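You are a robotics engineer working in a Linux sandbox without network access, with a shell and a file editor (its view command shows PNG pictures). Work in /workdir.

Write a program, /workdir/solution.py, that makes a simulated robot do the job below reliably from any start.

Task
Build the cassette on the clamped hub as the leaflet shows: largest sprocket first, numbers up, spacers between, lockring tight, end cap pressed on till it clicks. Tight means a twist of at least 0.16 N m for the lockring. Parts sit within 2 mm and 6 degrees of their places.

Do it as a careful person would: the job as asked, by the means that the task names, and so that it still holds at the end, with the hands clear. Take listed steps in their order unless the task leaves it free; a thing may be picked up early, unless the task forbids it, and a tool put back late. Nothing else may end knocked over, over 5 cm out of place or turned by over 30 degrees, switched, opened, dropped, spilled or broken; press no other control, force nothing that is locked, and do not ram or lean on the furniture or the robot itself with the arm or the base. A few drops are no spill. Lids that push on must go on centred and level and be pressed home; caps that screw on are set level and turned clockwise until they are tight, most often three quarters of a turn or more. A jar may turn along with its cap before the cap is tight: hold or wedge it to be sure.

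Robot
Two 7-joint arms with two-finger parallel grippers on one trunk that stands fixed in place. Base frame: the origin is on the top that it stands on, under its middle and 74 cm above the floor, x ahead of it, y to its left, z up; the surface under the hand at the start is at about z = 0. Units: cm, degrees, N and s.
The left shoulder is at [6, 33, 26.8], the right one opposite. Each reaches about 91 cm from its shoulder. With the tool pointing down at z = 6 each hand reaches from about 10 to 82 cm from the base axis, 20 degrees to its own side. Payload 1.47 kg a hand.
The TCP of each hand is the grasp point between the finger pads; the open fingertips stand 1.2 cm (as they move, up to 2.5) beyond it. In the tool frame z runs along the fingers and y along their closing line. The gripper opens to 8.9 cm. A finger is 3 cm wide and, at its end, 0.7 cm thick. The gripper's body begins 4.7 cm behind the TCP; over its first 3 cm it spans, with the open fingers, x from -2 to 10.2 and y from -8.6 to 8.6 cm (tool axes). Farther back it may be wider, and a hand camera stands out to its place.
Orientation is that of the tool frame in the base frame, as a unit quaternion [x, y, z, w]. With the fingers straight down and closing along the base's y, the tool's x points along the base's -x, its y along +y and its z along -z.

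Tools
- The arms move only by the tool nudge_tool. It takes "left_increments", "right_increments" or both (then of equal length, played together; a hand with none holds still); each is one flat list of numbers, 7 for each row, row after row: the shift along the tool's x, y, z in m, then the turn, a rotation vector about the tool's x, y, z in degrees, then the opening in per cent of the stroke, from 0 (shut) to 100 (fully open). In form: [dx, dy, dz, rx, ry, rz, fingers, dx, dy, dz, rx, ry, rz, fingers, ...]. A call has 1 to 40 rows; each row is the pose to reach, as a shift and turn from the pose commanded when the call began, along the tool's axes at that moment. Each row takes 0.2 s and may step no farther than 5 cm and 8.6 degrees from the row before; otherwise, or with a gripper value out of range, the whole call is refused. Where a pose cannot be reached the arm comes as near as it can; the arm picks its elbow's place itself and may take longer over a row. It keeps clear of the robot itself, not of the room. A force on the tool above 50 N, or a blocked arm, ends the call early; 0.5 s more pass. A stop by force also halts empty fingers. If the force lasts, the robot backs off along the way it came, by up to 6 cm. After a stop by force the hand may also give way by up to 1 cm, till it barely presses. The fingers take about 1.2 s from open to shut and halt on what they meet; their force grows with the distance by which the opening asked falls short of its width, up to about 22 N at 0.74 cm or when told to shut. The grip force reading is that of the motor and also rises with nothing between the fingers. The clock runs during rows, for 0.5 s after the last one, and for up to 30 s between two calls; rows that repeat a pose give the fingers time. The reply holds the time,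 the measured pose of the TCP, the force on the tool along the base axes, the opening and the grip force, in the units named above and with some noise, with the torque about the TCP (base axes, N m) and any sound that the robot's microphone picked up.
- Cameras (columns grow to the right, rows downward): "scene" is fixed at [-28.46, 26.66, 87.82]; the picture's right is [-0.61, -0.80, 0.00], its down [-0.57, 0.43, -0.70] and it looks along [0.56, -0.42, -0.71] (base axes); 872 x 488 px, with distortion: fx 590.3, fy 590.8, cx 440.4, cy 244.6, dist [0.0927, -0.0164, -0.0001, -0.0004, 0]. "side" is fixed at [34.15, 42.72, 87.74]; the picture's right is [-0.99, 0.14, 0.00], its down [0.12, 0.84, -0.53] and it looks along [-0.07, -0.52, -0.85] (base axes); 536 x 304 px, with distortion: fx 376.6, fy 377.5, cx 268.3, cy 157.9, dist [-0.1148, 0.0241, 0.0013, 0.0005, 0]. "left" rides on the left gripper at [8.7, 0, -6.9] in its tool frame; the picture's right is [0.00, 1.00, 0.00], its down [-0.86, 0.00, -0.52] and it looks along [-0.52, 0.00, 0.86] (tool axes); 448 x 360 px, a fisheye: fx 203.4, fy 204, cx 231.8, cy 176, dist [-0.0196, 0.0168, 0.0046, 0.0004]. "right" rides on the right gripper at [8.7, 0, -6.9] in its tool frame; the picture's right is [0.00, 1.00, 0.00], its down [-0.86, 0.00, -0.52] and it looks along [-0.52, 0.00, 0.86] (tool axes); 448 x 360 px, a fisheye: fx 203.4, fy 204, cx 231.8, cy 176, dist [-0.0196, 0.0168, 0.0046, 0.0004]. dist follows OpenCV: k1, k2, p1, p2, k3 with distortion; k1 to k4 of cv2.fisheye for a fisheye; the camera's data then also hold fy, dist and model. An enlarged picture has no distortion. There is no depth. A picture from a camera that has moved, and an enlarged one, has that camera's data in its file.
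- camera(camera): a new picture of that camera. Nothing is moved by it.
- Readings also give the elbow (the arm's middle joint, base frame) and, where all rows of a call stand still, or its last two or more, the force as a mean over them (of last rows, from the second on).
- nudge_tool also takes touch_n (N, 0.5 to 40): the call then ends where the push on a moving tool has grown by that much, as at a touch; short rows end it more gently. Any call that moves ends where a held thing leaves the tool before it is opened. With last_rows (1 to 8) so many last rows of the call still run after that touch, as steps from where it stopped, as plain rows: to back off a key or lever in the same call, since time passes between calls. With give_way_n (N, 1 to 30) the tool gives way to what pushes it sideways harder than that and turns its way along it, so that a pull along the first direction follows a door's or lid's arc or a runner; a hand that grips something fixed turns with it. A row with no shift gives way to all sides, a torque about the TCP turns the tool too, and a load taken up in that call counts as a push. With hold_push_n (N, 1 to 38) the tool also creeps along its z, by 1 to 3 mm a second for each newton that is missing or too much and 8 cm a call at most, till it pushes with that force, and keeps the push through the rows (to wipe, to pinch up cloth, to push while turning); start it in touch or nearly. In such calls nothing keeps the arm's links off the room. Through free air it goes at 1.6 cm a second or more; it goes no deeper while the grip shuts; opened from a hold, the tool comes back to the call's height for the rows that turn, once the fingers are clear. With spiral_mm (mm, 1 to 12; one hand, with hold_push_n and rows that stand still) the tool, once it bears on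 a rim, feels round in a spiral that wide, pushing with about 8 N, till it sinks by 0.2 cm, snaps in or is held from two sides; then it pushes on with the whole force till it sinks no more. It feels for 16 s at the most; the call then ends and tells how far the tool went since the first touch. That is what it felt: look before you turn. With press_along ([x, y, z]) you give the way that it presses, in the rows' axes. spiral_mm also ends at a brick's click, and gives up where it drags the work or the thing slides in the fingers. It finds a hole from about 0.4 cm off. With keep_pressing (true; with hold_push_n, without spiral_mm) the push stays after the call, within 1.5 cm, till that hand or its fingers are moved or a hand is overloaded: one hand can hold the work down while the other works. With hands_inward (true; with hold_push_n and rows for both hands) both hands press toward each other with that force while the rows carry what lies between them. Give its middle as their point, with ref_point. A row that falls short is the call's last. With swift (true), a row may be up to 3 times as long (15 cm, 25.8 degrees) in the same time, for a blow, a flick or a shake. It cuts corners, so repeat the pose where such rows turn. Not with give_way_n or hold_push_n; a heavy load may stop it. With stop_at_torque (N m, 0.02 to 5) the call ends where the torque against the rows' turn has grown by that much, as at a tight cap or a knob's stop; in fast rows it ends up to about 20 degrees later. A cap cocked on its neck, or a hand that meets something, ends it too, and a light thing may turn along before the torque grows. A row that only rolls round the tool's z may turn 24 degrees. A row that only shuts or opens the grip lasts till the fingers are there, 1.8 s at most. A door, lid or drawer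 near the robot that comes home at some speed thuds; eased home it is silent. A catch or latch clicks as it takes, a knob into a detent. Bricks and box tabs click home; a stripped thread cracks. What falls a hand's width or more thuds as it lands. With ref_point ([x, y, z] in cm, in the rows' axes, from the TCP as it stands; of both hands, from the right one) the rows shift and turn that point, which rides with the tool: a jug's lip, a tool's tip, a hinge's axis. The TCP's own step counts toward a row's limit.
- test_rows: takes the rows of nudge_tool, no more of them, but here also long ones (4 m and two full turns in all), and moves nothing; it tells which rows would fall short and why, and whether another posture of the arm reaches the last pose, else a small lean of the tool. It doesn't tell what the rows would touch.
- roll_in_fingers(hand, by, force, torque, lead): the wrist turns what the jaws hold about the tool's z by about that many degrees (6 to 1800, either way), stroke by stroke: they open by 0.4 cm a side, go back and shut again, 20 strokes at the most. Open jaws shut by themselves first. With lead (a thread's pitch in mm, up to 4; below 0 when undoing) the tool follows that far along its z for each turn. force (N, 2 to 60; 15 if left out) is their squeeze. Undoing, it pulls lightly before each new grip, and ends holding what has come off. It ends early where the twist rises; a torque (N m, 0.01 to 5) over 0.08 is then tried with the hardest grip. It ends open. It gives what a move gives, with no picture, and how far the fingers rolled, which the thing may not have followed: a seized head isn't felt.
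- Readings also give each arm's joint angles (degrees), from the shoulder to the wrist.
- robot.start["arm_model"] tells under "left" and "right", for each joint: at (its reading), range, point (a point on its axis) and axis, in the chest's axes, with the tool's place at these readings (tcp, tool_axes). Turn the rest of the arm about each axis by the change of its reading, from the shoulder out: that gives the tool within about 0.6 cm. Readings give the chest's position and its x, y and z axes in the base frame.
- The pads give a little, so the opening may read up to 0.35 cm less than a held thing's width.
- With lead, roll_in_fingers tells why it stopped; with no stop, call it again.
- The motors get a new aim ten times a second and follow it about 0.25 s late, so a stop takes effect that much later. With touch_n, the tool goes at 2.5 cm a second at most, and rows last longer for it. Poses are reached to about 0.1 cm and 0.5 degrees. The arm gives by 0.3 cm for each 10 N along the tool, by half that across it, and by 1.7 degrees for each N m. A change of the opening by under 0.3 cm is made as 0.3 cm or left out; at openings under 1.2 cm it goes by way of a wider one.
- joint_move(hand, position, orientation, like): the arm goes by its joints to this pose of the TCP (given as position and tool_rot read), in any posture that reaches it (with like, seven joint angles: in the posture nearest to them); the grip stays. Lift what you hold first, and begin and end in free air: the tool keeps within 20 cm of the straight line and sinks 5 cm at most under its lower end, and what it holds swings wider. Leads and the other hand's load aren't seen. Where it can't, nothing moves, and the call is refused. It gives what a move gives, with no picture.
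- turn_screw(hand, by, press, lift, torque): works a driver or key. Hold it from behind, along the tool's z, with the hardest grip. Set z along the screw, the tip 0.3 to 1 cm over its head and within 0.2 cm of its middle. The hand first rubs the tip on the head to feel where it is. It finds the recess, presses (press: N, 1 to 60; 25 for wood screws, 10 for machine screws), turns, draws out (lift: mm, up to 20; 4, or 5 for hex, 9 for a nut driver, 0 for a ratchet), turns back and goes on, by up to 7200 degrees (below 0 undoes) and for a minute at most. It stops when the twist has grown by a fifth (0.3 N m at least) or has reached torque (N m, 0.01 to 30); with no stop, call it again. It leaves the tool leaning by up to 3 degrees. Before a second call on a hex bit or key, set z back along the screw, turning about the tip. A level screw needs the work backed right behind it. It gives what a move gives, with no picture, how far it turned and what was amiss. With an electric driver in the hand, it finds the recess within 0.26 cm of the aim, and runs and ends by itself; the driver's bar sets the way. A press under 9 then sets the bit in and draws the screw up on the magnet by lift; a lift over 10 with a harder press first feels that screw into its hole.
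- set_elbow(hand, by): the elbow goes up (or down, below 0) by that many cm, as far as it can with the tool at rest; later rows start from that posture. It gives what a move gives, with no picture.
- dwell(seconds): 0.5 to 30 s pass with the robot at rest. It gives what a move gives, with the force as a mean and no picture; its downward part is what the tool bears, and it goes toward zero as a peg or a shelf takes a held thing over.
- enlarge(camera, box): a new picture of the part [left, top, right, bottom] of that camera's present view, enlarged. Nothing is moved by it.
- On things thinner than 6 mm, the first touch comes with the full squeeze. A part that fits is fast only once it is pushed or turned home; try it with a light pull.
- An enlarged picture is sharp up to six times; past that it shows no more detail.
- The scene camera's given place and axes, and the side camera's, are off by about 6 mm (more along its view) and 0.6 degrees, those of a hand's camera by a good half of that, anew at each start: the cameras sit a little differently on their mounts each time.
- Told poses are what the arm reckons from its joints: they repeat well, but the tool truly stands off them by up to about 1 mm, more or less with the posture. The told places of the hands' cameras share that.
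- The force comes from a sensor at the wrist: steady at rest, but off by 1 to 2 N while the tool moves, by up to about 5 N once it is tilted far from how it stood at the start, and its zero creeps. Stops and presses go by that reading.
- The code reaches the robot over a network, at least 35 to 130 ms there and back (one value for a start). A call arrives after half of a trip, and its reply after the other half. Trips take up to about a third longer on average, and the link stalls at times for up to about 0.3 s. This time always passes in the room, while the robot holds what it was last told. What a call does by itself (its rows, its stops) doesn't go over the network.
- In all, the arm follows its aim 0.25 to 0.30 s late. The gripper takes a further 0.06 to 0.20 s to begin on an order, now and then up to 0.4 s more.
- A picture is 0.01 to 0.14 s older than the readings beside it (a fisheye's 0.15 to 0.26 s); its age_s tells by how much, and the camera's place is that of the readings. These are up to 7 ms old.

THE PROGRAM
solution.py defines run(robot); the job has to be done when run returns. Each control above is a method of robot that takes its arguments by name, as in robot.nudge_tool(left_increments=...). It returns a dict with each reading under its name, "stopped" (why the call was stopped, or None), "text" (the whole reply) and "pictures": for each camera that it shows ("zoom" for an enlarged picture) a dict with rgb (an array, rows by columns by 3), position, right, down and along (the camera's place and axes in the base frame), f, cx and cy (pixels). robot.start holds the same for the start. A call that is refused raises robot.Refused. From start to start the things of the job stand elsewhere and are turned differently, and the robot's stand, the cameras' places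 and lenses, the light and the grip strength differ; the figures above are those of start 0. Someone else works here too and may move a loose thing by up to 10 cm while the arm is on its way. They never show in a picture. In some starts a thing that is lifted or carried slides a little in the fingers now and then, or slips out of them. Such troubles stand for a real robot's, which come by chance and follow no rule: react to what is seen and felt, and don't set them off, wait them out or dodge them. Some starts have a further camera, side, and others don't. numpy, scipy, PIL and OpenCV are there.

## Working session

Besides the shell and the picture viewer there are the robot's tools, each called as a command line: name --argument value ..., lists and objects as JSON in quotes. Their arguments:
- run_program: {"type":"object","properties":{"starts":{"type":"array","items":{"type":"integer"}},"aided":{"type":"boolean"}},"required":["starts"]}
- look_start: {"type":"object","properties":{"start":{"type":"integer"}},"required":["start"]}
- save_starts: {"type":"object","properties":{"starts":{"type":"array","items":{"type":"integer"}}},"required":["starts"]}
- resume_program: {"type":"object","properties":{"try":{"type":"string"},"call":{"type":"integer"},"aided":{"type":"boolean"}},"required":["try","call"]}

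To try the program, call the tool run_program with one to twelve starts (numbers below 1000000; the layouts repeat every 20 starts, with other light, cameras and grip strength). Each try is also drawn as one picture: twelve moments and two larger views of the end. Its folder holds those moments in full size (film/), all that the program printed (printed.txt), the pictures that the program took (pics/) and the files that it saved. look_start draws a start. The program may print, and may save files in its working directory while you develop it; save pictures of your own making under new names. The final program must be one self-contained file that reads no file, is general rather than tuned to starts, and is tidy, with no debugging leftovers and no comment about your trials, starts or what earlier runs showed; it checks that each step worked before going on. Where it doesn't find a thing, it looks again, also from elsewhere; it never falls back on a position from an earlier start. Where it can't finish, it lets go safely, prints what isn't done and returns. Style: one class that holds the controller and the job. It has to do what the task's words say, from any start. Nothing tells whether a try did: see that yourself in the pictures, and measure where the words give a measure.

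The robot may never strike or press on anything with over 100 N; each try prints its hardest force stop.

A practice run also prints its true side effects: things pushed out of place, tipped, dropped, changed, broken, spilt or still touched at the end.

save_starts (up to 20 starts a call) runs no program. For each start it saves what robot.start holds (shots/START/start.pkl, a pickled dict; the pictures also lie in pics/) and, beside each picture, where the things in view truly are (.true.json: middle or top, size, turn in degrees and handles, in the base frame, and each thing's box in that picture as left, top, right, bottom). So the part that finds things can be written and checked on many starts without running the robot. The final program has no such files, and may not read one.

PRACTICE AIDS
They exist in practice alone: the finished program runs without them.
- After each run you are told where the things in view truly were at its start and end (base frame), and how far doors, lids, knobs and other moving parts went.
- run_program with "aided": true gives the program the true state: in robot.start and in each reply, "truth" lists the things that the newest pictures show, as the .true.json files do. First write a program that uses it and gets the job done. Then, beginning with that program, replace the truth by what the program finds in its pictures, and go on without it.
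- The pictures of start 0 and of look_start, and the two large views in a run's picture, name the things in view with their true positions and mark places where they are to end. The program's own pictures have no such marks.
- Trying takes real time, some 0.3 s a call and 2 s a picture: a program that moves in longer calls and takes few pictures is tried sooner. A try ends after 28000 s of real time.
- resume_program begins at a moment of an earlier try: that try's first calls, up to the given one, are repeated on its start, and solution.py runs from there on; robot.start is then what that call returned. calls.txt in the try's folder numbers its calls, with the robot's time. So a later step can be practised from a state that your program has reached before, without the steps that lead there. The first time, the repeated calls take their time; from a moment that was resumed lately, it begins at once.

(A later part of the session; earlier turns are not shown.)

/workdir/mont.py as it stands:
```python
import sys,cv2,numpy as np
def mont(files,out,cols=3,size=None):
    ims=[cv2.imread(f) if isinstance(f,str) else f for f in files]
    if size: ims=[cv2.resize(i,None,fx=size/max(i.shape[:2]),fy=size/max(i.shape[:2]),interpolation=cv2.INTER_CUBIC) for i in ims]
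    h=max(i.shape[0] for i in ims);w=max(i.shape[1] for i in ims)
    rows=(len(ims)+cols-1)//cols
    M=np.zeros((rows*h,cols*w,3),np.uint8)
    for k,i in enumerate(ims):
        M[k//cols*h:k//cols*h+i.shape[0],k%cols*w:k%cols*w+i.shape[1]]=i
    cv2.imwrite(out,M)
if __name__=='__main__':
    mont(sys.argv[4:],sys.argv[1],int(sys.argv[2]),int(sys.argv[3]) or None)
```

run_program --starts '[288,289,290,291,292,293,294,295,296,297,298,299]'

```text
start 288: the program ran to its end; ended at 1147 s after 775 calls; force stops 0; side effects: none; picture: runs/052_start288/film.png
truly, at the start (base frame, cm): spoke guard middle [35.4, -23.1, 7.7], turned -89.0 degrees; shiny thirty-two-tooth sprocket middle [35.2, 25.9, 7.3], turned -86.0 degrees; sprocket spacer middle [16.0, 13.8, 2.7], turned -94.0 degrees; shiny twenty-eight-tooth sprocket middle [30.5, -23.2, 6.5], turned -89.0 degrees; sprocket spacer middle [17.1, -8.8, 2.7], turned -94.0 degrees; shiny twenty-five-tooth sprocket middle [25.6, 25.2, 5.9], turned -86.0 degrees; sprocket spacer middle [22.4, 13.3, 2.7], turned -94.0 degrees; shiny twenty-two-tooth sprocket middle [30.4, 25.5, 5.3], turned -86.0 degrees; sprocket spacer middle [23.5, -9.3, 2.7], turned -94.0 degrees; shiny twenty-tooth sprocket middle [20.9, -23.4, 4.9], turned -89.0 degrees; sprocket spacer middle [28.8, 12.9, 2.7], turned -94.0 degrees; shiny eighteen-tooth sprocket middle [20.8, 24.8, 4.5], turned -86.0 degrees; sprocket spacer middle [29.9, -9.8, 2.7], turned -94.0 degrees; shiny sixteen-tooth sprocket middle [25.6, -23.3, 4.1], turned -89.0 degrees; sprocket spacer middle [35.2, 12.5, 2.7], turned -94.0 degrees; shiny fourteen-tooth sprocket middle [15.9, 24.4, 3.7], turned -86.0 degrees
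truly, at the end (base frame, cm): spoke guard middle [25.8, 1.0, 10.4], turned -10.0 degrees; shiny thirty-two-tooth sprocket middle [25.8, 1.0, 10.9], turned -130.0 degrees; sprocket spacer middle [25.8, 1.0, 11.1], turned -137.0 degrees; shiny twenty-eight-tooth sprocket middle [25.8, 1.0, 11.3], turned -170.0 degrees; sprocket spacer middle [25.8, 1.0, 12.4], turned -73.0 degrees; shiny twenty-five-tooth sprocket middle [25.8, 1.0, 11.8], turned -130.0 degrees; sprocket spacer middle [25.8, 1.0, 12.8], turned -92.0 degrees; shiny twenty-two-tooth sprocket middle [25.8, 1.0, 12.2], turned -10.0 degrees; sprocket spacer middle [25.8, 1.0, 14.1], turned -53.0 degrees; shiny twenty-tooth sprocket middle [25.8, 1.0, 12.6], turned -50.0 degrees; sprocket spacer middle [25.8, 1.0, 13.2], turned -113.0 degrees; shiny eighteen-tooth sprocket middle [25.8, 1.0, 13.0], turned -10.0 degrees; sprocket spacer middle [25.8, 1.0, 13.6], turned -73.0 degrees; shiny sixteen-tooth sprocket middle [25.8, 1.0, 13.4], turned -50.0 degrees; sprocket spacer middle [25.8, 1.0, 11.5], turned -114.0 degrees; shiny fourteen-tooth sprocket middle [25.8, 1.0, 13.9], turned 31.0 degrees
The cassette is built.

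start 289: the program ran to its end; ended at 1599 s after 1236 calls; force stops 0; side effects: none; picture: runs/052_start289/film.png
truly, at the start (base frame, cm): spoke guard middle [41.2, -13.6, 7.7], turned -91.0 degrees; shiny thirty-two-tooth sprocket middle [43.1, 35.3, 7.3], turned -92.0 degrees; sprocket spacer middle [15.2, 25.5, 2.7], turned -91.0 degrees; shiny twenty-eight-tooth sprocket middle [36.3, -13.5, 6.5], turned -91.0 degrees; sprocket spacer middle [20.1, -1.4, 2.7], turned -92.0 degrees; shiny twenty-five-tooth sprocket middle [33.5, 35.6, 5.9], turned -92.0 degrees; sprocket spacer middle [21.6, 25.3, 2.7], turned -91.0 degrees; shiny twenty-two-tooth sprocket middle [38.3, 35.4, 5.3], turned -92.0 degrees; sprocket spacer middle [26.5, -1.6, 2.7], turned -92.0 degrees; shiny twenty-tooth sprocket middle [26.7, -13.2, 4.9], turned -91.0 degrees; sprocket spacer middle [28.0, 25.2, 2.7], turned -91.0 degrees; shiny eighteen-tooth sprocket middle [28.6, 35.7, 4.5], turned -92.0 degrees; sprocket spacer middle [32.9, -1.9, 2.7], turned -92.0 degrees; shiny sixteen-tooth sprocket middle [31.4, -13.3, 4.1], turned -91.0 degrees; sprocket spacer middle [34.4, 25.0, 2.7], turned -91.0 degrees; shiny fourteen-tooth sprocket middle [23.8, 35.9, 3.7], turned -92.0 degrees
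truly, at the end (base frame, cm): spoke guard middle [30.8, 11.0, 10.4], turned -147.0 degrees; shiny thirty-two-tooth sprocket middle [30.8, 11.0, 10.9], turned -10.0 degrees; sprocket spacer middle [30.8, 11.0, 14.1], turned -53.0 degrees; shiny twenty-eight-tooth sprocket middle [30.8, 11.0, 11.3], turned -170.0 degrees; sprocket spacer middle [30.8, 11.0, 11.1], turned -73.0 degrees; shiny twenty-five-tooth sprocket middle [30.8, 11.0, 11.8], turned -10.0 degrees; sprocket spacer middle [30.8, 11.0, 13.6], turned -71.0 degrees; shiny twenty-two-tooth sprocket middle [30.8, 11.0, 12.2], turned -10.0 degrees; sprocket spacer middle [30.8, 11.1, 13.2], turned -72.0 degrees; shiny twenty-tooth sprocket middle [30.8, 11.0, 12.6], turned -170.0 degrees; sprocket spacer middle [30.8, 11.0, 12.4], turned -91.0 degrees; shiny eighteen-tooth sprocket middle [30.8, 11.0, 13.0], turned -130.0 degrees; sprocket spacer middle [30.8, 11.0, 12.8], turned -53.0 degrees; shiny sixteen-tooth sprocket middle [30.8, 11.0, 13.4], turned -10.0 degrees; sprocket spacer middle [30.8, 11.0, 12.0], turned -109.0 degrees; shiny fourteen-tooth sprocket middle [30.8, 11.0, 13.9], turned -50.0 degrees
spacer 8: the left hand has lost its part
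spacer 8: the spacer is not where it was seen
spacer 8: the pegged spacer is not where it was seen
spacer 8: the pegged spacer is not where it was seen
spacer 8: the pegged spacer is not where it was seen
spacer 8: the spacer is not where it was seen
spacer 8: the pegged spacer is not where it was seen
spacer 8: the pegged spacer is not where it was seen
lockring: the fingers met something on their way to the part
lockring: the fingers met something on their way to the part
lockring: the fingers met something on their way to the part
lockring: the fingers met something on their way to the part
lockring: the fingers met something on their way to the part
lockring: the fingers met something on their way to the part
lockring: the fingers met something on their way to the part
lockring: the fingers met something on their way to the part
lockring: the fingers met something on their way to the part
lockring: the fingers met something on their way to the part
Not done: lockring, end cap

start 290: the program ran to its end; ended at 1176 s after 814 calls; force stops 0; side effects: none; picture: runs/052_start290/film.png
truly, at the start (base frame, cm): spoke guard middle [47.2, -20.2, 7.7], turned -90.0 degrees; shiny thirty-two-tooth sprocket middle [39.7, 29.9, 7.3], turned -88.0 degrees; sprocket spacer middle [15.3, 17.6, 2.7], turned -87.0 degrees; shiny twenty-eight-tooth sprocket middle [42.4, -20.2, 6.5], turned -90.0 degrees; sprocket spacer middle [22.6, -7.2, 2.7], turned -82.0 degrees; shiny twenty-five-tooth sprocket middle [30.1, 29.6, 5.9], turned -88.0 degrees; sprocket spacer middle [21.6, 18.0, 2.7], turned -87.0 degrees; shiny twenty-two-tooth sprocket middle [34.9, 29.7, 5.3], turned -88.0 degrees; sprocket spacer middle [29.0, -6.3, 2.7], turned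 -82.0 degrees; shiny twenty-tooth sprocket middle [32.7, -20.1, 4.9], turned -90.0 degrees; sprocket spacer middle [28.0, 18.3, 2.7], turned -87.0 degrees; shiny eighteen-tooth sprocket middle [25.2, 29.4, 4.5], turned -88.0 degrees; sprocket spacer middle [35.3, -5.5, 2.7], turned -82.0 degrees; shiny sixteen-tooth sprocket middle [37.5, -20.2, 4.1], turned -90.0 degrees; sprocket spacer middle [34.4, 18.6, 2.7], turned -87.0 degrees; shiny fourteen-tooth sprocket middle [20.4, 29.3, 3.7], turned -88.0 degrees
truly, at the end (base frame, cm): spoke guard middle [35.8, 6.0, 10.4], turned -179.0 degrees; shiny thirty-two-tooth sprocket middle [35.8, 6.0, 10.9], turned -130.0 degrees; sprocket spacer middle [35.8, 6.0, 12.4], turned 151.0 degrees; shiny twenty-eight-tooth sprocket middle [35.8, 6.0, 11.3], turned -170.0 degrees; sprocket spacer middle [35.8, 6.0, 11.1], turned -42.0 degrees; shiny twenty-five-tooth sprocket middle [35.8, 6.0, 11.8], turned -170.0 degrees; sprocket spacer middle [35.8, 6.0, 12.0], turned -128.0 degrees; shiny twenty-two-tooth sprocket middle [35.8, 6.0, 12.2], turned -10.0 degrees; sprocket spacer middle [35.8, 6.0, 11.5], turned -60.0 degrees; shiny twenty-tooth sprocket middle [35.8, 6.0, 12.6], turned -170.0 degrees; sprocket spacer middle [35.8, 6.0, 12.8], turned -108.0 degrees; shiny eighteen-tooth sprocket middle [35.8, 6.0, 13.0], turned -130.0 degrees; sprocket spacer middle [35.8, 6.0, 14.1], turned -63.0 degrees; shiny sixteen-tooth sprocket middle [35.8, 6.0, 13.4], turned -50.0 degrees; sprocket spacer middle [35.8, 6.0, 13.2], turned -108.0 degrees; shiny fourteen-tooth sprocket middle [35.8, 6.0, 13.9], turned 31.0 degrees
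lockring: the fingers met something on their way to the part
The cassette is built.

start 291: the program ran to its end; ended at 1159 s after 795 calls; force stops 0; side effects: none; picture: runs/052_start291/film.png
truly, at the start (base frame, cm): spoke guard middle [49.8, -19.9, 7.7], turned -93.0 degrees; shiny thirty-two-tooth sprocket middle [45.1, 30.0, 7.3], turned -87.0 degrees; sprocket spacer middle [26.6, 17.6, 2.7], turned -92.0 degrees; shiny twenty-eight-tooth sprocket middle [45.0, -19.7, 6.5], turned -93.0 degrees; sprocket spacer middle [26.8, -5.6, 2.7], turned -88.0 degrees; shiny twenty-five-tooth sprocket middle [35.5, 29.5, 5.9], turned -87.0 degrees; sprocket spacer middle [33.0, 17.5, 2.7], turned -92.0 degrees; shiny twenty-two-tooth sprocket middle [40.3, 29.7, 5.3], turned -87.0 degrees; sprocket spacer middle [33.2, -5.4, 2.7], turned -88.0 degrees; shiny twenty-tooth sprocket middle [35.3, -19.1, 4.9], turned -93.0 degrees; sprocket spacer middle [39.4, 17.3, 2.7], turned -92.0 degrees; shiny eighteen-tooth sprocket middle [30.6, 29.2, 4.5], turned -87.0 degrees; sprocket spacer middle [39.6, -5.2, 2.7], turned -88.0 degrees; shiny sixteen-tooth sprocket middle [40.1, -19.4, 4.1], turned -93.0 degrees; sprocket spacer middle [45.8, 17.1, 2.7], turned -92.0 degrees; shiny fourteen-tooth sprocket middle [25.8, 29.0, 3.7], turned -87.0 degrees
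truly, at the end (base frame, cm): spoke guard middle [35.8, 6.0, 10.4], turned -173.0 degrees; shiny thirty-two-tooth sprocket middle [35.8, 6.0, 10.9], turned -10.0 degrees; sprocket spacer middle [35.8, 6.0, 11.1], turned -130.0 degrees; shiny twenty-eight-tooth sprocket middle [35.8, 6.0, 11.3], turned -170.0 degrees; sprocket spacer middle [35.8, 6.0, 11.5], turned -50.0 degrees; shiny twenty-five-tooth sprocket middle [35.8, 6.0, 11.8], turned -10.0 degrees; sprocket spacer middle [35.8, 6.0, 12.8], turned -112.0 degrees; shiny twenty-two-tooth sprocket middle [35.8, 6.0, 12.2], turned -10.0 degrees; sprocket spacer middle [35.8, 6.0, 14.1], turned -68.0 degrees; shiny twenty-tooth sprocket middle [35.8, 6.0, 12.6], turned -10.0 degrees; sprocket spacer middle [35.8, 6.0, 13.2], turned -118.0 degrees; shiny eighteen-tooth sprocket middle [35.8, 6.0, 13.0], turned -10.0 degrees; sprocket spacer middle [35.8, 6.0, 13.6], turned -70.0 degrees; shiny sixteen-tooth sprocket middle [35.8, 6.0, 13.4], turned -49.0 degrees; sprocket spacer middle [35.8, 6.0, 12.4], turned -111.0 degrees; shiny fourteen-tooth sprocket middle [35.8, 6.0, 13.9], turned -170.0 degrees
The cassette is built.

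start 292: the program ran to its end; ended at 2392 s after 1243 calls; force stops 0; side effects: pedal cap was pushed out of place; picture: runs/052_start292/film.png
truly, at the start (base frame, cm): spoke guard middle [45.1, -29.0, 7.7], turned -90.0 degrees; shiny thirty-two-tooth sprocket middle [45.1, 21.0, 7.3], turned -90.0 degrees; sprocket spacer middle [20.9, 6.5, 2.7], turned -88.0 degrees; shiny twenty-eight-tooth sprocket middle [40.3, -29.0, 6.5], turned -90.0 degrees; sprocket spacer middle [20.8, -12.8, 2.7], turned -101.0 degrees; shiny twenty-five-tooth sprocket middle [35.5, 21.0, 5.9], turned -90.0 degrees; sprocket spacer middle [27.3, 6.7, 2.7], turned -88.0 degrees; shiny twenty-two-tooth sprocket middle [40.2, 21.0, 5.3], turned -90.0 degrees; sprocket spacer middle [27.1, -14.0, 2.7], turned -101.0 degrees; shiny twenty-tooth sprocket middle [30.6, -29.0, 4.9], turned -90.0 degrees; sprocket spacer middle [33.7, 6.8, 2.7], turned -88.0 degrees; shiny eighteen-tooth sprocket middle [30.6, 21.0, 4.5], turned -90.0 degrees; sprocket spacer middle [33.4, -15.2, 2.7], turned -101.0 degrees; shiny sixteen-tooth sprocket middle [35.4, -29.0, 4.1], turned -90.0 degrees; sprocket spacer middle [40.0, 7.0, 2.7], turned -88.0 degrees; shiny fourteen-tooth sprocket middle [25.8, 21.0, 3.7], turned -90.0 degrees
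truly, at the end (base frame, cm): spoke guard middle [35.8, -4.0, 10.4], turned -178.0 degrees; shiny thirty-two-tooth sprocket middle [35.8, -4.0, 10.9], turned -10.0 degrees; sprocket spacer middle [20.9, 6.5, 2.7], turned -88.0 degrees; shiny twenty-eight-tooth sprocket middle [24.9, -57.5, 1.2], turned -47.0 degrees; sprocket spacer middle [35.8, -4.0, 11.1], turned -61.0 degrees; shiny twenty-five-tooth sprocket middle [35.5, 21.0, 5.9], turned -90.0 degrees; sprocket spacer middle [27.3, 6.7, 2.7], turned -88.0 degrees; shiny twenty-two-tooth sprocket middle [40.2, 21.0, 5.3], turned -90.0 degrees; sprocket spacer middle [27.1, -14.1, 2.7], turned -100.0 degrees; shiny twenty-tooth sprocket middle [30.7, -29.0, 4.9], turned -90.0 degrees; sprocket spacer middle [33.7, 6.8, 2.7], turned -88.0 degrees; shiny eighteen-tooth sprocket middle [30.6, 21.0, 4.5], turned -90.0 degrees; sprocket spacer middle [33.4, -15.2, 2.7], turned -100.0 degrees; shiny sixteen-tooth sprocket middle [35.4, -29.0, 4.1], turned -90.0 degrees; sprocket spacer middle [40.0, 7.0, 2.7], turned -88.0 degrees; shiny fourteen-tooth sprocket middle [25.8, 21.0, 3.7], turned -90.0 degrees
spoke guard: the fingers closed on something else
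28-tooth sprocket: the plate is not in its slot
28-tooth sprocket: the plate is not in its slot
28-tooth sprocket: the plate is not in its slot
28-tooth sprocket: the plate is not in its slot
28-tooth sprocket: the plate is not in its slot
28-tooth sprocket: the plate is not in its slot
28-tooth sprocket: the plate is not in its slot
28-tooth sprocket: the plate is not in its slot
28-tooth sprocket: the plate is not in its slot
28-tooth sprocket: the plate is not in its slot
Not done: 28-tooth sprocket, spacer 2, 25-tooth sprocket, spacer 3, 22-tooth sprocket, spacer 4, 20-tooth sprocket, spacer 5, 18-tooth sprocket, spacer 6, 16-tooth sprocket, spacer 7, 14-tooth sprocket, spacer 8, 12-tooth sprocket, lockring, end cap

start 293: the program ran to its end; ended at 1225 s after 872 calls; force stops 0; side effects: none; picture: runs/052_start293/film.png
truly, at the start (base frame, cm): spoke guard middle [36.4, -28.7, 7.7], turned -91.0 degrees; shiny thirty-two-tooth sprocket middle [36.7, 20.4, 7.3], turned -85.0 degrees; sprocket spacer middle [12.9, 8.4, 2.7], turned -91.0 degrees; shiny twenty-eight-tooth sprocket middle [31.5, -28.6, 6.5], turned -91.0 degrees; sprocket spacer middle [17.9, -15.7, 2.7], turned -93.0 degrees; shiny twenty-five-tooth sprocket middle [27.0, 19.6, 5.9], turned -85.0 degrees; sprocket spacer middle [19.3, 8.2, 2.7], turned -91.0 degrees; shiny twenty-two-tooth sprocket middle [31.8, 20.0, 5.3], turned -85.0 degrees; sprocket spacer middle [24.3, -16.0, 2.7], turned -93.0 degrees; shiny twenty-tooth sprocket middle [21.9, -28.3, 4.9], turned -91.0 degrees; sprocket spacer middle [25.7, 8.1, 2.7], turned -91.0 degrees; shiny eighteen-tooth sprocket middle [22.2, 19.2, 4.5], turned -85.0 degrees; sprocket spacer middle [30.7,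 -16.4, 2.7], turned -93.0 degrees; shiny sixteen-tooth sprocket middle [26.6, -28.5, 4.1], turned -91.0 degrees; sprocket spacer middle [32.1, 8.0, 2.7], turned -91.0 degrees; shiny fourteen-tooth sprocket middle [17.4, 18.9, 3.7], turned -85.0 degrees
truly, at the end (base frame, cm): spoke guard middle [25.8, -4.0, 10.4], turned -23.0 degrees; shiny thirty-two-tooth sprocket middle [25.8, -4.0, 10.9], turned -10.0 degrees; sprocket spacer middle [25.8, -4.0, 11.5], turned -112.0 degrees; shiny twenty-eight-tooth sprocket middle [25.8, -4.0, 11.3], turned -50.0 degrees; sprocket spacer middle [25.8, -4.0, 12.8], turned -52.0 degrees; shiny twenty-five-tooth sprocket middle [25.8, -4.0, 11.8], turned -10.0 degrees; sprocket spacer middle [25.8, -4.0, 12.0], turned -109.0 degrees; shiny twenty-two-tooth sprocket middle [25.8, -4.0, 12.2], turned -10.0 degrees; sprocket spacer middle [25.8, -4.0, 13.6], turned -74.0 degrees; shiny twenty-tooth sprocket middle [25.8, -4.0, 12.6], turned -50.0 degrees; sprocket spacer middle [25.8, -4.0, 14.1], turned -109.0 degrees; shiny eighteen-tooth sprocket middle [25.8, -4.0, 13.0], turned -170.0 degrees; sprocket spacer middle [25.8, -4.0, 13.2], turned -73.0 degrees; shiny sixteen-tooth sprocket middle [25.8, -4.0, 13.4], turned -50.0 degrees; sprocket spacer middle [25.8, -4.0, 12.4], turned -112.0 degrees; shiny fourteen-tooth sprocket middle [25.8, -4.0, 13.9], turned -10.0 degrees
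The cassette is built.

start 294: the program ran to its end; ended at 1247 s after 807 calls; force stops 0; side effects: none; picture: runs/052_start294/film.png
truly, at the start (base frame, cm): spoke guard middle [48.0, -8.2, 7.7], turned -90.0 degrees; shiny thirty-two-tooth sprocket middle [42.4, 40.8, 7.3], turned -85.0 degrees; sprocket spacer middle [18.8, 26.2, 2.7], turned -84.0 degrees; shiny twenty-eight-tooth sprocket middle [43.1, -8.2, 6.5], turned -90.0 degrees; sprocket spacer middle [22.9, 5.6, 2.7], turned -97.0 degrees; shiny twenty-five-tooth sprocket middle [32.8, 39.9, 5.9], turned -85.0 degrees; sprocket spacer middle [25.1, 26.9, 2.7], turned -84.0 degrees; shiny twenty-two-tooth sprocket middle [37.5, 40.3, 5.3], turned -85.0 degrees; sprocket spacer middle [29.2, 4.8, 2.7], turned -97.0 degrees; shiny twenty-tooth sprocket middle [33.5, -8.2, 4.9], turned -90.0 degrees; sprocket spacer middle [31.5, 27.6, 2.7], turned -84.0 degrees; shiny eighteen-tooth sprocket middle [27.9, 39.4, 4.5], turned -85.0 degrees; sprocket spacer middle [35.6, 4.0, 2.7], turned -97.0 degrees; shiny sixteen-tooth sprocket middle [38.2, -8.2, 4.1], turned -90.0 degrees; sprocket spacer middle [37.9, 28.3, 2.7], turned -84.0 degrees; shiny fourteen-tooth sprocket middle [23.1, 38.9, 3.7], turned -85.0 degrees
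truly, at the end (base frame, cm): spoke guard middle [35.8, 16.0, 10.4], turned -179.0 degrees; shiny thirty-two-tooth sprocket middle [35.8, 16.0, 10.9], turned -10.0 degrees; sprocket spacer middle [35.8, 16.0, 14.1], turned -104.0 degrees; shiny twenty-eight-tooth sprocket middle [35.8, 16.0, 11.3], turned -10.0 degrees; sprocket spacer middle [35.8, 16.0, 11.1], turned -78.0 degrees; shiny twenty-five-tooth sprocket middle [35.8, 16.0, 11.8], turned -11.0 degrees; sprocket spacer middle [35.8, 16.0, 12.0], turned -106.0 degrees; shiny twenty-two-tooth sprocket middle [35.8, 16.0, 12.2], turned -10.0 degrees; sprocket spacer middle [35.8, 16.0, 12.4], turned -77.0 degrees; shiny twenty-tooth sprocket middle [35.8, 16.0, 12.6], turned -10.0 degrees; sprocket spacer middle [35.8, 16.0, 13.6], turned -104.0 degrees; shiny eighteen-tooth sprocket middle [35.8, 16.0, 13.0], turned -10.0 degrees; sprocket spacer middle [35.8, 16.0, 12.8], turned -77.0 degrees; shiny sixteen-tooth sprocket middle [35.8, 16.0, 13.4], turned -10.0 degrees; sprocket spacer middle [35.8, 16.0, 13.2], turned -104.0 degrees; shiny fourteen-tooth sprocket middle [35.8, 16.0, 13.9], turned 30.0 degrees
The cassette is built.

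start 295: the program ran to its end; ended at 1188 s after 808 calls; force stops 1, the hardest at 50 N; side effects: none; picture: runs/052_start295/film.png
truly, at the start (base frame, cm): spoke guard middle [43.4, -14.0, 7.7], turned -89.0 degrees; shiny thirty-two-tooth sprocket middle [42.6, 35.6, 7.3], turned -88.0 degrees; sprocket spacer middle [20.4, 21.5, 2.7], turned -85.0 degrees; shiny twenty-eight-tooth sprocket middle [38.5, -14.1, 6.5], turned -89.0 degrees; sprocket spacer middle [22.0, -2.6, 2.7], turned -89.0 degrees; shiny twenty-five-tooth sprocket middle [33.0, 35.3, 5.9], turned -88.0 degrees; sprocket spacer middle [26.8, 22.1, 2.7], turned -85.0 degrees; shiny twenty-two-tooth sprocket middle [37.7, 35.5, 5.3], turned -88.0 degrees; sprocket spacer middle [28.4, -2.4, 2.7], turned -89.0 degrees; shiny twenty-tooth sprocket middle [28.9, -14.3, 4.9], turned -89.0 degrees; sprocket spacer middle [33.2, 22.6, 2.7], turned -85.0 degrees; shiny eighteen-tooth sprocket middle [28.1, 35.2, 4.5], turned -88.0 degrees; sprocket spacer middle [34.8, -2.2, 2.7], turned -89.0 degrees; shiny sixteen-tooth sprocket middle [33.6, -14.2, 4.1], turned -89.0 degrees; sprocket spacer middle [39.6, 23.2, 2.7], turned -85.0 degrees; shiny fourteen-tooth sprocket middle [23.3, 35.0, 3.7], turned -88.0 degrees
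truly, at the end (base frame, cm): spoke guard middle [30.8, 11.0, 10.4], turned -179.0 degrees; shiny thirty-two-tooth sprocket middle [30.8, 11.0, 10.9], turned -10.0 degrees; sprocket spacer middle [30.8, 11.0, 13.2], turned -86.0 degrees; shiny twenty-eight-tooth sprocket middle [30.8, 11.0, 11.3], turned -170.0 degrees; sprocket spacer middle [30.8, 11.0, 11.1], turned -69.0 degrees; shiny twenty-five-tooth sprocket middle [30.8, 11.0, 11.8], turned -10.0 degrees; sprocket spacer middle [30.8, 11.0, 13.6], turned -105.0 degrees; shiny twenty-two-tooth sprocket middle [30.8, 11.0, 12.2], turned -11.0 degrees; sprocket spacer middle [30.8, 11.0, 12.4], turned -88.0 degrees; shiny twenty-tooth sprocket middle [30.8, 11.0, 12.6], turned -170.0 degrees; sprocket spacer middle [30.8, 11.0, 14.1], turned -102.0 degrees; shiny eighteen-tooth sprocket middle [30.8, 11.0, 13.0], turned -130.0 degrees; sprocket spacer middle [30.8, 11.0, 12.8], turned -70.0 degrees; shiny sixteen-tooth sprocket middle [30.8, 11.0, 13.4], turned -10.0 degrees; sprocket spacer middle [30.8, 11.0, 11.5], turned -108.0 degrees; shiny fourteen-tooth sprocket middle [30.8, 11.0, 13.9], turned -130.0 degrees
The cassette is built.

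start 296: the program ran to its end; ended at 1173 s after 794 calls; force stops 0; side effects: none; picture: runs/052_start296/film.png
truly, at the start (base frame, cm): spoke guard middle [40.2, -38.3, 7.7], turned -85.0 degrees; shiny thirty-two-tooth sprocket middle [45.1, 11.0, 7.3], turned -90.0 degrees; sprocket spacer middle [26.9, -0.9, 2.7], turned -90.0 degrees; shiny twenty-eight-tooth sprocket middle [35.4, -38.7, 6.5], turned -85.0 degrees; sprocket spacer middle [24.8, -25.5, 2.7], turned -83.0 degrees; shiny twenty-five-tooth sprocket middle [35.5, 11.0, 5.9], turned -90.0 degrees; sprocket spacer middle [33.3, -0.9, 2.7], turned -90.0 degrees; shiny twenty-two-tooth sprocket middle [40.2, 11.0, 5.3], turned -90.0 degrees; sprocket spacer middle [31.1, -24.8, 2.7], turned -83.0 degrees; shiny twenty-tooth sprocket middle [25.7, -39.5, 4.9], turned -85.0 degrees; sprocket spacer middle [39.7, -0.8, 2.7], turned -90.0 degrees; shiny eighteen-tooth sprocket middle [30.6, 11.0, 4.5], turned -90.0 degrees; sprocket spacer middle [37.5, -24.0, 2.7], turned -83.0 degrees; shiny sixteen-tooth sprocket middle [30.5, -39.1, 4.1], turned -85.0 degrees; sprocket spacer middle [46.1, -0.8, 2.7], turned -90.0 degrees; shiny fourteen-tooth sprocket middle [25.8, 11.0, 3.7], turned -90.0 degrees
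truly, at the end (base frame, cm): spoke guard middle [35.8, -14.0, 10.4], turned -137.0 degrees; shiny thirty-two-tooth sprocket middle [35.8, -14.0, 10.9], turned -10.0 degrees; sprocket spacer middle [35.8, -14.0, 12.0], turned -109.0 degrees; shiny twenty-eight-tooth sprocket middle [35.8, -14.0, 11.3], turned -169.0 degrees; sprocket spacer middle [35.8, -14.0, 11.5], turned -65.0 degrees; shiny twenty-five-tooth sprocket middle [35.8, -14.0, 11.8], turned -10.0 degrees; sprocket spacer middle [35.8, -13.9, 12.8], turned -128.0 degrees; shiny twenty-two-tooth sprocket middle [35.8, -14.0, 12.2], turned -10.0 degrees; sprocket spacer middle [35.8, -14.0, 13.6], turned -63.0 degrees; shiny twenty-tooth sprocket middle [35.8, -14.0, 12.6], turned -170.0 degrees; sprocket spacer middle [35.8, -13.9, 12.4], turned -108.0 degrees; shiny eighteen-tooth sprocket middle [35.8, -14.0, 13.0], turned -10.0 degrees; sprocket spacer middle [35.8, -14.0, 14.1], turned -63.0 degrees; shiny sixteen-tooth sprocket middle [35.8, -14.0, 13.4], turned -170.0 degrees; sprocket spacer middle [35.8, -14.0, 11.1], turned -110.0 degrees; shiny fourteen-tooth sprocket middle [35.8, -14.0, 13.9], turned -10.0 degrees
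The cassette is built.

start 297: the program ran to its end; ended at 2428 s after 1539 calls; force stops 0; side effects: none; picture: runs/052_start297/film.png
truly, at the start (base frame, cm): spoke guard middle [37.4, -23.7, 7.7], turned -92.0 degrees; shiny thirty-two-tooth sprocket middle [39.0, 24.8, 7.3], turned -92.0 degrees; sprocket spacer middle [18.1, 13.2, 2.7], turned -95.0 degrees; shiny twenty-eight-tooth sprocket middle [32.5, -23.5, 6.5], turned -92.0 degrees; sprocket spacer middle [12.1, -12.8, 2.7], turned -82.0 degrees; shiny twenty-five-tooth sprocket middle [29.3, 25.0, 5.9], turned -92.0 degrees; sprocket spacer middle [24.4, 12.7, 2.7], turned -95.0 degrees; shiny twenty-two-tooth sprocket middle [34.1, 24.9, 5.3], turned -92.0 degrees; sprocket spacer middle [18.5, -11.9, 2.7], turned -82.0 degrees; shiny twenty-tooth sprocket middle [22.9, -23.2, 4.9], turned -92.0 degrees; sprocket spacer middle [30.8, 12.1, 2.7], turned -95.0 degrees; shiny eighteen-tooth sprocket middle [24.5, 25.2, 4.5], turned -92.0 degrees; sprocket spacer middle [24.8, -11.1, 2.7], turned -82.0 degrees; shiny sixteen-tooth sprocket middle [27.6, -23.4, 4.1], turned -92.0 degrees; sprocket spacer middle [37.2, 11.6, 2.7], turned -95.0 degrees; shiny fourteen-tooth sprocket middle [19.6, 25.3, 3.7], turned -92.0 degrees
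truly, at the end (base frame, cm): spoke guard middle [30.8, 1.0, 10.4], turned -158.0 degrees; shiny thirty-two-tooth sprocket middle [30.8, 1.0, 10.9], turned -130.0 degrees; sprocket spacer middle [30.8, 1.0, 11.5], turned -136.0 degrees; shiny twenty-eight-tooth sprocket middle [30.8, 1.0, 11.3], turned -10.0 degrees; sprocket spacer middle [30.8, 1.0, 12.4], turned -47.0 degrees; shiny twenty-five-tooth sprocket middle [30.8, 1.0, 11.8], turned -170.0 degrees; sprocket spacer middle [30.8, 1.0, 12.8], turned -134.0 degrees; shiny twenty-two-tooth sprocket middle [30.8, 1.0, 12.2], turned -170.0 degrees; sprocket spacer middle [30.8, 1.0, 11.1], turned -42.0 degrees; shiny twenty-tooth sprocket middle [30.8, 1.0, 12.6], turned -170.0 degrees; sprocket spacer middle [30.8, 1.0, 13.6], turned -94.0 degrees; shiny eighteen-tooth sprocket middle [30.8, 1.0, 13.0], turned -170.0 degrees; sprocket spacer middle [30.8, 1.0, 12.0], turned -62.0 degrees; shiny sixteen-tooth sprocket middle [30.8, 1.0, 13.4], turned -50.0 degrees; sprocket spacer middle [30.8, 1.0, 13.2], turned -114.0 degrees; shiny fourteen-tooth sprocket middle [30.8, 1.0, 13.9], turned 30.0 degrees
spoke guard: the plate is not in its slot
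28-tooth sprocket: the plate is not in its slot
18-tooth sprocket: the plate is not in its slot
18-tooth sprocket: the plate is not in its slot
16-tooth sprocket: the plate is not in its slot
16-tooth sprocket: the plate is not in its slot
12-tooth sprocket: the plate is not in its slot
12-tooth sprocket: the plate is not where it was seen
12-tooth sprocket: the plate is not where it was seen
The cassette is built.

start 298: the program ran to its end; ended at 1145 s after 791 calls; force stops 0; side effects: none; picture: runs/052_start298/film.png
truly, at the start (base frame, cm): spoke guard middle [44.9, -8.3, 7.7], turned -87.0 degrees; shiny thirty-two-tooth sprocket middle [41.8, 39.5, 7.3], turned -92.0 degrees; sprocket spacer middle [25.7, 28.8, 2.7], turned -90.0 degrees; shiny twenty-eight-tooth sprocket middle [40.1, -8.5, 6.5], turned -87.0 degrees; sprocket spacer middle [24.2, 3.9, 2.7], turned -87.0 degrees; shiny twenty-five-tooth sprocket middle [32.1, 39.9, 5.9], turned -92.0 degrees; sprocket spacer middle [32.1, 28.8, 2.7], turned -90.0 degrees; shiny twenty-two-tooth sprocket middle [36.9, 39.7, 5.3], turned -92.0 degrees; sprocket spacer middle [30.6, 4.2, 2.7], turned -87.0 degrees; shiny twenty-tooth sprocket middle [30.5, -9.0, 4.9], turned -87.0 degrees; sprocket spacer middle [38.5, 28.8, 2.7], turned -90.0 degrees; shiny eighteen-tooth sprocket middle [27.3, 40.1, 4.5], turned -92.0 degrees; sprocket spacer middle [36.9, 4.5, 2.7], turned -87.0 degrees; shiny sixteen-tooth sprocket middle [35.2, -8.8, 4.1], turned -87.0 degrees; sprocket spacer middle [44.9, 28.8, 2.7], turned -90.0 degrees; shiny fourteen-tooth sprocket middle [22.5, 40.3, 3.7], turned -92.0 degrees
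truly, at the end (base frame, cm): spoke guard middle [35.8, 16.0, 10.4], turned 169.0 degrees; shiny thirty-two-tooth sprocket middle [35.8, 16.0, 10.9], turned -10.0 degrees; sprocket spacer middle [35.8, 16.0, 12.0], turned -117.0 degrees; shiny twenty-eight-tooth sprocket middle [35.8, 16.0, 11.3], turned -10.0 degrees; sprocket spacer middle [35.8, 16.0, 11.1], turned -69.0 degrees; shiny twenty-five-tooth sprocket middle [35.8, 16.0, 11.8], turned -10.0 degrees; sprocket spacer middle [35.8, 16.0, 13.2], turned -111.0 degrees; shiny twenty-two-tooth sprocket middle [35.8, 16.0, 12.2], turned -10.0 degrees; sprocket spacer middle [35.8, 16.0, 13.6], turned -70.0 degrees; shiny twenty-tooth sprocket middle [35.8, 16.0, 12.6], turned -10.0 degrees; sprocket spacer middle [35.8, 16.0, 12.8], turned -89.0 degrees; shiny eighteen-tooth sprocket middle [35.8, 16.0, 13.0], turned -10.0 degrees; sprocket spacer middle [35.8, 16.0, 14.1], turned -68.0 degrees; shiny sixteen-tooth sprocket middle [35.8, 16.0, 13.4], turned -10.0 degrees; sprocket spacer middle [35.8, 16.0, 11.5], turned -108.0 degrees; shiny fourteen-tooth sprocket middle [35.8, 16.0, 13.9], turned -130.0 degrees
The cassette is built.

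start 299: the program ran to its end; ended at 1115 s after 780 calls; force stops 0; side effects: none; picture: runs/052_start299/film.png
truly, at the start (base frame, cm): spoke guard middle [40.6, -28.9, 7.7], turned -96.0 degrees; shiny thirty-two-tooth sprocket middle [43.1, 21.0, 7.3], turned -90.0 degrees; sprocket spacer middle [21.3, 6.6, 2.7], turned -87.0 degrees; shiny twenty-eight-tooth sprocket middle [35.7, -28.4, 6.5], turned -96.0 degrees; sprocket spacer middle [21.6, -13.3, 2.7], turned -96.0 degrees; shiny twenty-five-tooth sprocket middle [33.4, 20.9, 5.9], turned -90.0 degrees; sprocket spacer middle [27.6, 6.9, 2.7], turned -87.0 degrees; shiny twenty-two-tooth sprocket middle [38.2, 20.9, 5.3], turned -90.0 degrees; sprocket spacer middle [28.0, -14.0, 2.7], turned -96.0 degrees; shiny twenty-tooth sprocket middle [26.1, -27.5, 4.9], turned -96.0 degrees; sprocket spacer middle [34.0, 7.3, 2.7], turned -87.0 degrees; shiny eighteen-tooth sprocket middle [28.6, 20.9, 4.5], turned -90.0 degrees; sprocket spacer middle [34.4, -14.7, 2.7], turned -96.0 degrees; shiny sixteen-tooth sprocket middle [30.9, -27.9, 4.1], turned -96.0 degrees; sprocket spacer middle [40.4, 7.6, 2.7], turned -87.0 degrees; shiny fourteen-tooth sprocket middle [23.8, 20.8, 3.7], turned -90.0 degrees
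truly, at the end (base frame, cm): spoke guard middle [30.8, -4.0, 10.4], turned -29.0 degrees; shiny thirty-two-tooth sprocket middle [30.8, -4.0, 10.9], turned -10.0 degrees; sprocket spacer middle [30.8, -4.0, 12.0], turned -88.0 degrees; shiny twenty-eight-tooth sprocket middle [30.8, -4.0, 11.3], turned -50.0 degrees; sprocket spacer middle [30.8, -4.0, 12.4], turned -77.0 degrees; shiny twenty-five-tooth sprocket middle [30.8, -4.0, 11.8], turned -170.0 degrees; sprocket spacer middle [30.8, -4.0, 13.2], turned -108.0 degrees; shiny twenty-two-tooth sprocket middle [30.8, -4.0, 12.2], turned -10.0 degrees; sprocket spacer middle [30.8, -4.0, 14.1], turned -76.0 degrees; shiny twenty-tooth sprocket middle [30.8, -4.0, 12.6], turned -10.0 degrees; sprocket spacer middle [30.8, -4.0, 12.8], turned -107.0 degrees; shiny eighteen-tooth sprocket middle [30.8, -4.0, 13.0], turned -170.0 degrees; sprocket spacer middle [30.8, -4.0, 13.6], turned -77.0 degrees; shiny sixteen-tooth sprocket middle [30.8, -4.0, 13.4], turned -50.0 degrees; sprocket spacer middle [30.8, -4.0, 11.1], turned -106.0 degrees; shiny fourteen-tooth sprocket middle [30.8, -4.0, 13.9], turned -10.0 degrees
The cassette is built.
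```

```bash
cd /workdir; grep -nE 'TROUBLE|ODD|stray|lying|LOST|STEP|standing|rack|hold|send' runs/052_start292/log.txt | cut -c1-200 | head -90
```

```text
1:[0] STEP survey
31:[33] send {'left': 0, 'right': 0}
35:[37] send {'left': 0, 'right': 0}
39:[41] rack [35.04, 20.93, 2.0] -0.13 0.47
40:[41] rack [35.69, 20.79, 2.0] -0.17 0.47
41:[41] send {'left': 0, 'right': 0}
46:[48] send {'left': 0, 'right': 0}
50:[52] rack [35.55, -29.01, 2.0] -0.14 0.42
51:[52] rack [35.69, -29.09, 2.0] -0.0 0.5
52:[52] racked [8, 6, 3, 4, 1, 9, 5, 7, 2, 0] [1.55, 1.49, 1.52, 1.47, 1.53, 1.62, 1.52, 1.58, 1.09, 1.22]
53:[52] STEP spoke guard
54:[52] send {'left': 115, 'right': 58}
60:[62] hold 0 right (0, 1)
61:[62] standing 0 [45.18, -29.12, 7.85] [-0.06, -0.03, 0.16] [0.01, -0.34, 0.34] [-0.34, 0.15, 0.01] 0.6
66:[74] TROUBLE spoke guard the fingers closed on something else
69:[77] STEP spoke guard
70:[77] send {'left': 0, 'right': 0}
78:[86] stray 0 [45.32, -28.95, 7.98] 90.6 0.54
79:[86] send {'left': 0, 'right': 0}
83:[103] send {'left': 0, 'right': 0}
87:[106] send {'left': 0, 'right': 0}
91:[111] send {'left': 0, 'right': 0}
95:[116] send {'left': 0, 'right': 0}
99:[120] rack [35.09, 21.1, 2.0] 0.73 0.42
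100:[120] rack [35.8, 21.06, 2.0] -0.03 0.47
101:[120] send {'left': 0, 'right': 0}
105:[125] send {'left': 0, 'right': 0}
109:[129] rack [35.7, -29.09, 2.0] 0.03 0.44
110:[129] rack [33.45, -29.17, 2.0] -0.07 0.45
111:[129] racked [8, 6, 3, 4, 1, 9, 5, 7, 2, 0] [1.57, 1.48, 1.45, 1.47, 1.54, 1.62, 1.46, 1.59, 1.01, 1.21]
112:[129] send {'left': 115, 'right': 58}
118:[139] hold 0 right (0, 1)
119:[139] standing 0 [45.19, -28.96, 7.85] [-0.13, -0.01, -0.13] [0.02, 0.54, 1.27] [-0.93, -3.22, 5.74] 0.53
156:[185] STEP 32-tooth sprocket
157:[185] send {'left': 140, 'right': 160}
161:[191] hold 1 left (0, 1)
162:[191] standing 1 [45.22, 20.9, 7.23] [-0.12, -0.16, -0.06] [0.0, -0.01, 0.07] [-0.07, 0.28, 0.0] 0.79
199:[236] STEP spacer 1
201:[236] send {'left': 0, 'right': 0}
229:[269] STEP 28-tooth sprocket
230:[269] send {'left': 161, 'right': 143}
235:[276] hold 2 right (-10, 1)
236:[276] standing 2 [41.01, -29.1, 6.49] [0.62, -0.01, 0.0] [0.03, -0.31, 0.63] [-0.6, -4.08, 0.17] 0.1
237:[276] TROUBLE 28-tooth sprocket the plate is not in its slot
239:[278] STEP 28-tooth sprocket
240:[278] send {'left': 0, 'right': 0}
248:[290] stray 2 [33.63, -15.59, 3.45] 6.48 0.12
249:[290] send {'left': 0, 'right': 0}
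256:[311] stray 2 [55.6, -42.28, 4.42] 60.59 0.08
257:[311] send {'left': 0, 'right': 0}
264:[332] stray 2 [52.2, -17.06, 5.12] 59.89 0.1
265:[332] send {'left': 0, 'right': 0}
272:[354] stray 2 [38.73, -41.0, 2.04] 16.48 0.07
273:[354] send {'left': 0, 'right': 0}
280:[376] stray 2 [36.04, -4.12, 11.37] 2.72 0.16
281:[376] send {'left': 0, 'right': 0}
288:[402] stray 2 [27.3, 6.52, 3.03] 13.16 0.11
289:[402] send {'left': 0, 'right': 0}
296:[431] stray 2 [35.88, -3.06, 10.77] 6.63 0.11
297:[431] send {'left': 0, 'right': 0}
304:[453] stray 2 [33.73, 6.36, 2.49] 31.86 0.13
305:[453] send {'left': 0, 'right': 0}
309:[469] send {'left': 0, 'right': 0}
313:[472] send {'left': 0, 'right': 0}
317:[475] send {'left': 0, 'right': 0}
321:[478] send {'left': 0, 'right': 0}
325:[482] rack [35.12, 21.2, 2.0] -0.09 0.48
326:[482] rack [35.75, 21.15, 2.0] 0.05 0.5
327:[482] send {'left': 0, 'right': 0}
331:[487] send {'left': 0, 'right': 0}
335:[490] rack [35.15, -29.12, 2.0] -0.05 0.55
336:[490] rack [35.23, -29.2, 2.0] 0.1 0.52
337:[490] racked [8, 6, 3, 4, 2, 9, 5, 7] [1.56, 1.48, 1.49, 1.5, 1.09, 1.49, 1.31, 1.41]
338:[490] send {'left': 123, 'right': 143}
342:[497] hold 2 left (0, 1)
343:[497] standing 2 [47.52, 20.58, 6.19] [2.25, -0.58, -0.3] [0.6, -0.65, 6.45] [7.61, 39.71, 98.18] 0.15
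344:[497] TROUBLE 28-tooth sprocket the plate is not in its slot
346:[499] STEP 28-tooth sprocket
347:[499] send {'left': 0, 'right': 0}
354:[508] stray 2 [52.87, 8.13, 4.64] 61.72 0.15
355:[508] send {'left': 0, 'right': 0}
362:[531] stray 2 [53.17, 14.78, 4.55] 61.68 0.09
363:[531] send {'left': 0, 'right': 0}
370:[552] stray 2 [52.52, -0.07, 4.53] 56.78 0.1
371:[552] send {'left': 0, 'right': 0}
378:[574] stray 2 [33.74, 6.69, 2.7] 26.37 0.13
379:[574] send {'left': 0, 'right': 0}
386:[596] stray 2 [36.03, -4.17, 11.35] 3.44 0.16
387:[596] send {'left': 0, 'right': 0}
394:[621] stray 2 [35.05, -4.42, 11.05] 4.65 0.12
```

View /workdir/runs/052_start292/film.png

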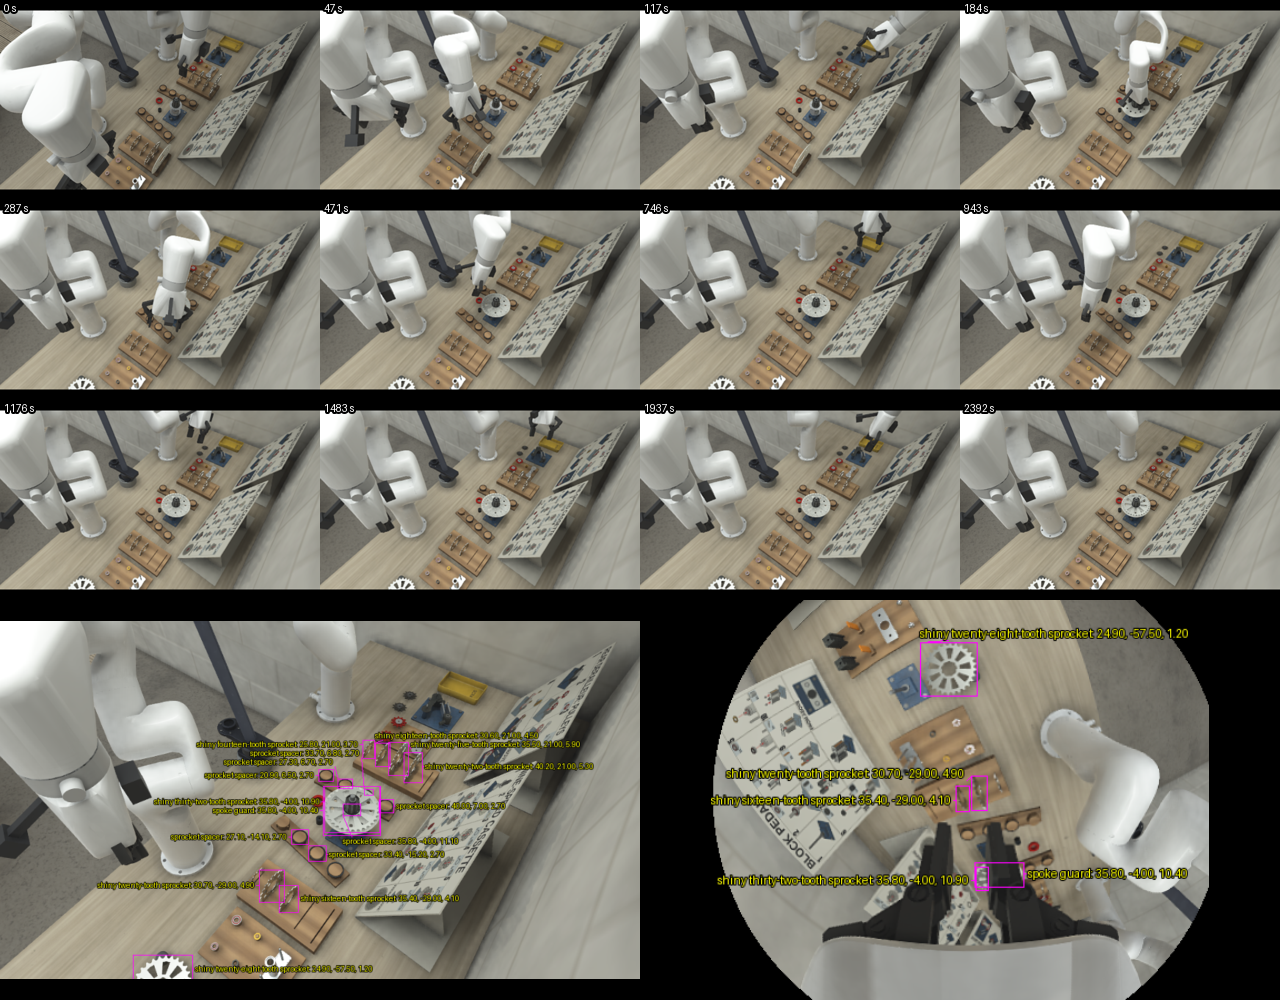

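```bash
cd /workdir && sed -n 53,70p runs/052_start292/log.txt | cut -c1-260; ls runs/052_start292/pics | head -40; sed -n 55,72p runs/052_start292/calls.txt | cut -c1-200
```

```text
[52] STEP spoke guard
[52] send {'left': 115, 'right': 58}
[52] jm left [49.28, 16.77, 33.68] [-39.9, -24.85, 56.95, 115.75, 6.45, 65.55, -42.7] dq 2.6 None
[55] jm left [25.55, 46.69, 44.29] [-35.0, -40.0, 0.0, 115.0, 0.0, 105.0, -42.7] dq 0.3 None
[57] glide right [25.55, -46.69, 44.29] err [0.01, 0.01, -0.0] w 1.87 F [0.1, -0.6, 0.1]  []
[58] jm right [51.73, -29.09, 21.52] [-22.06, 0.31, 26.91, 118.39, 0.03, 63.33, 94.84] dq 1.76 None
[61] glide right [51.73, -29.09, 21.52] err [-0.05, 0.01, -0.01] w 1.87 F [0.0, -0.4, 0.3]  []
[62] hold 0 right (0, 1)
[62] standing 0 [45.18, -29.12, 7.85] [-0.06, -0.03, 0.16] [0.01, -0.34, 0.34] [-0.34, 0.15, 0.01] 0.6
[62] glide right [44.92, -29.12, 18.89] err [0.01, -0.01, 0.01] w 1.87 F [0.4, 0.1, 0.1]  []
[63] glide right [44.92, -29.12, 12.89] err [-0.05, 0.03, -0.0] w 1.87 F [0.1, -0.4, 0.1]  []
[67] glide right [44.92, -29.12, 12.89] err [-0.07, 0.04, 0.22] w 1.01 F [-3.8, 0.8, 5.9]  []
[72] glide right [44.92, -29.12, 12.89] err [-0.1, 0.02, 0.21] w 1.93 F [0.3, -0.3, -0.1]  []
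[74] TROUBLE spoke guard the fingers closed on something else
[74] glide right [44.92, -29.12, 18.89] err [0.0, -0.02, -0.01] w 1.93 F [-0.1, -0.1, 0.1]  []
[75] jm right [25.55, -46.69, 44.29] [-35.0, -40.0, 0.0, 115.0, 0.0, 105.0, 90.1] dq 0.3 None
[77] STEP spoke guard
[77] send {'left': 0, 'right': 0}
000_left.json
000_left.png
000_right.json
000_right.png
000_scene.json
000_scene.png
000_side.json
000_side.png
007_zoom.json
007_zoom.png
012_zoom.json
012_zoom.png
015_zoom.json
015_zoom.png
018_zoom.json
018_zoom.png
019_zoom.json
019_zoom.png
024_zoom.json
024_zoom.png
025_zoom.json
025_zoom.png
033_zoom.json
033_zoom.png
034_zoom.json
034_zoom.png
037_zoom.json
037_zoom.png
038_zoom.json
038_zoom.png
043_zoom.json
043_zoom.png
048_zoom.json
048_zoom.png
054_zoom.json
054_zoom.png
058_zoom.json
058_zoom.png
067_zoom.json
067_zoom.png
55 60.9 s test_rows
56 61.7 s nudge_tool
57 61.7 s enlarge
58 63.4 s nudge_tool
59 66.6 s nudge_tool
60 72.2 s nudge_tool
61 73.8 s nudge_tool
62 75.4 s nudge_tool
63 77.2 s joint_move
64 78.1 s nudge_tool
65 79.4 s joint_move
66 81.3 s joint_move
67 81.4 s test_rows
68 82.1 s nudge_tool
69 83.3 s nudge_tool
70 83.4 s enlarge
71 84.8 s nudge_tool
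72 84.8 s enlarge
```

```bash
cd /workdir && ls runs/052_start292/film | head -20; python3 mont.py v/a.png 3 520 runs/052_start292/pics/048_zoom.png runs/052_start292/pics/054_zoom.png runs/052_start292/pics/058_zoom.png runs/052_start292/pics/067_zoom.png $(ls runs/052_start292/pics/07*_zoom.png | head -2); ls runs/052_start292/pics/0[5-9]*png
```

```text
00_0s.png
01_47s.png
02_117s.png
03_184s.png
04_287s.png
05_471s.png
06_746s.png
07_943s.png
08_1176s.png
09_1483s.png
10_1937s.png
11_2392s.png
runs/052_start292/pics/054_zoom.png
runs/052_start292/pics/058_zoom.png
runs/052_start292/pics/067_zoom.png
runs/052_start292/pics/084_zoom.png
runs/052_start292/pics/086_zoom.png
runs/052_start292/pics/088_zoom.png
runs/052_start292/pics/093_zoom.png
runs/052_start292/pics/098_zoom.pngls: cannot access 'runs/052_start292/pics/07*_zoom.png': No such file or directory
```

```bash
cd /workdir && cd runs/052_start292/pics && python3 ../../../mont.py ../../../v/b.png 3 480 048_zoom.png 054_zoom.png 058_zoom.png 067_zoom.png 084_zoom.png 093_zoom.png
```

```text
(no output)
```

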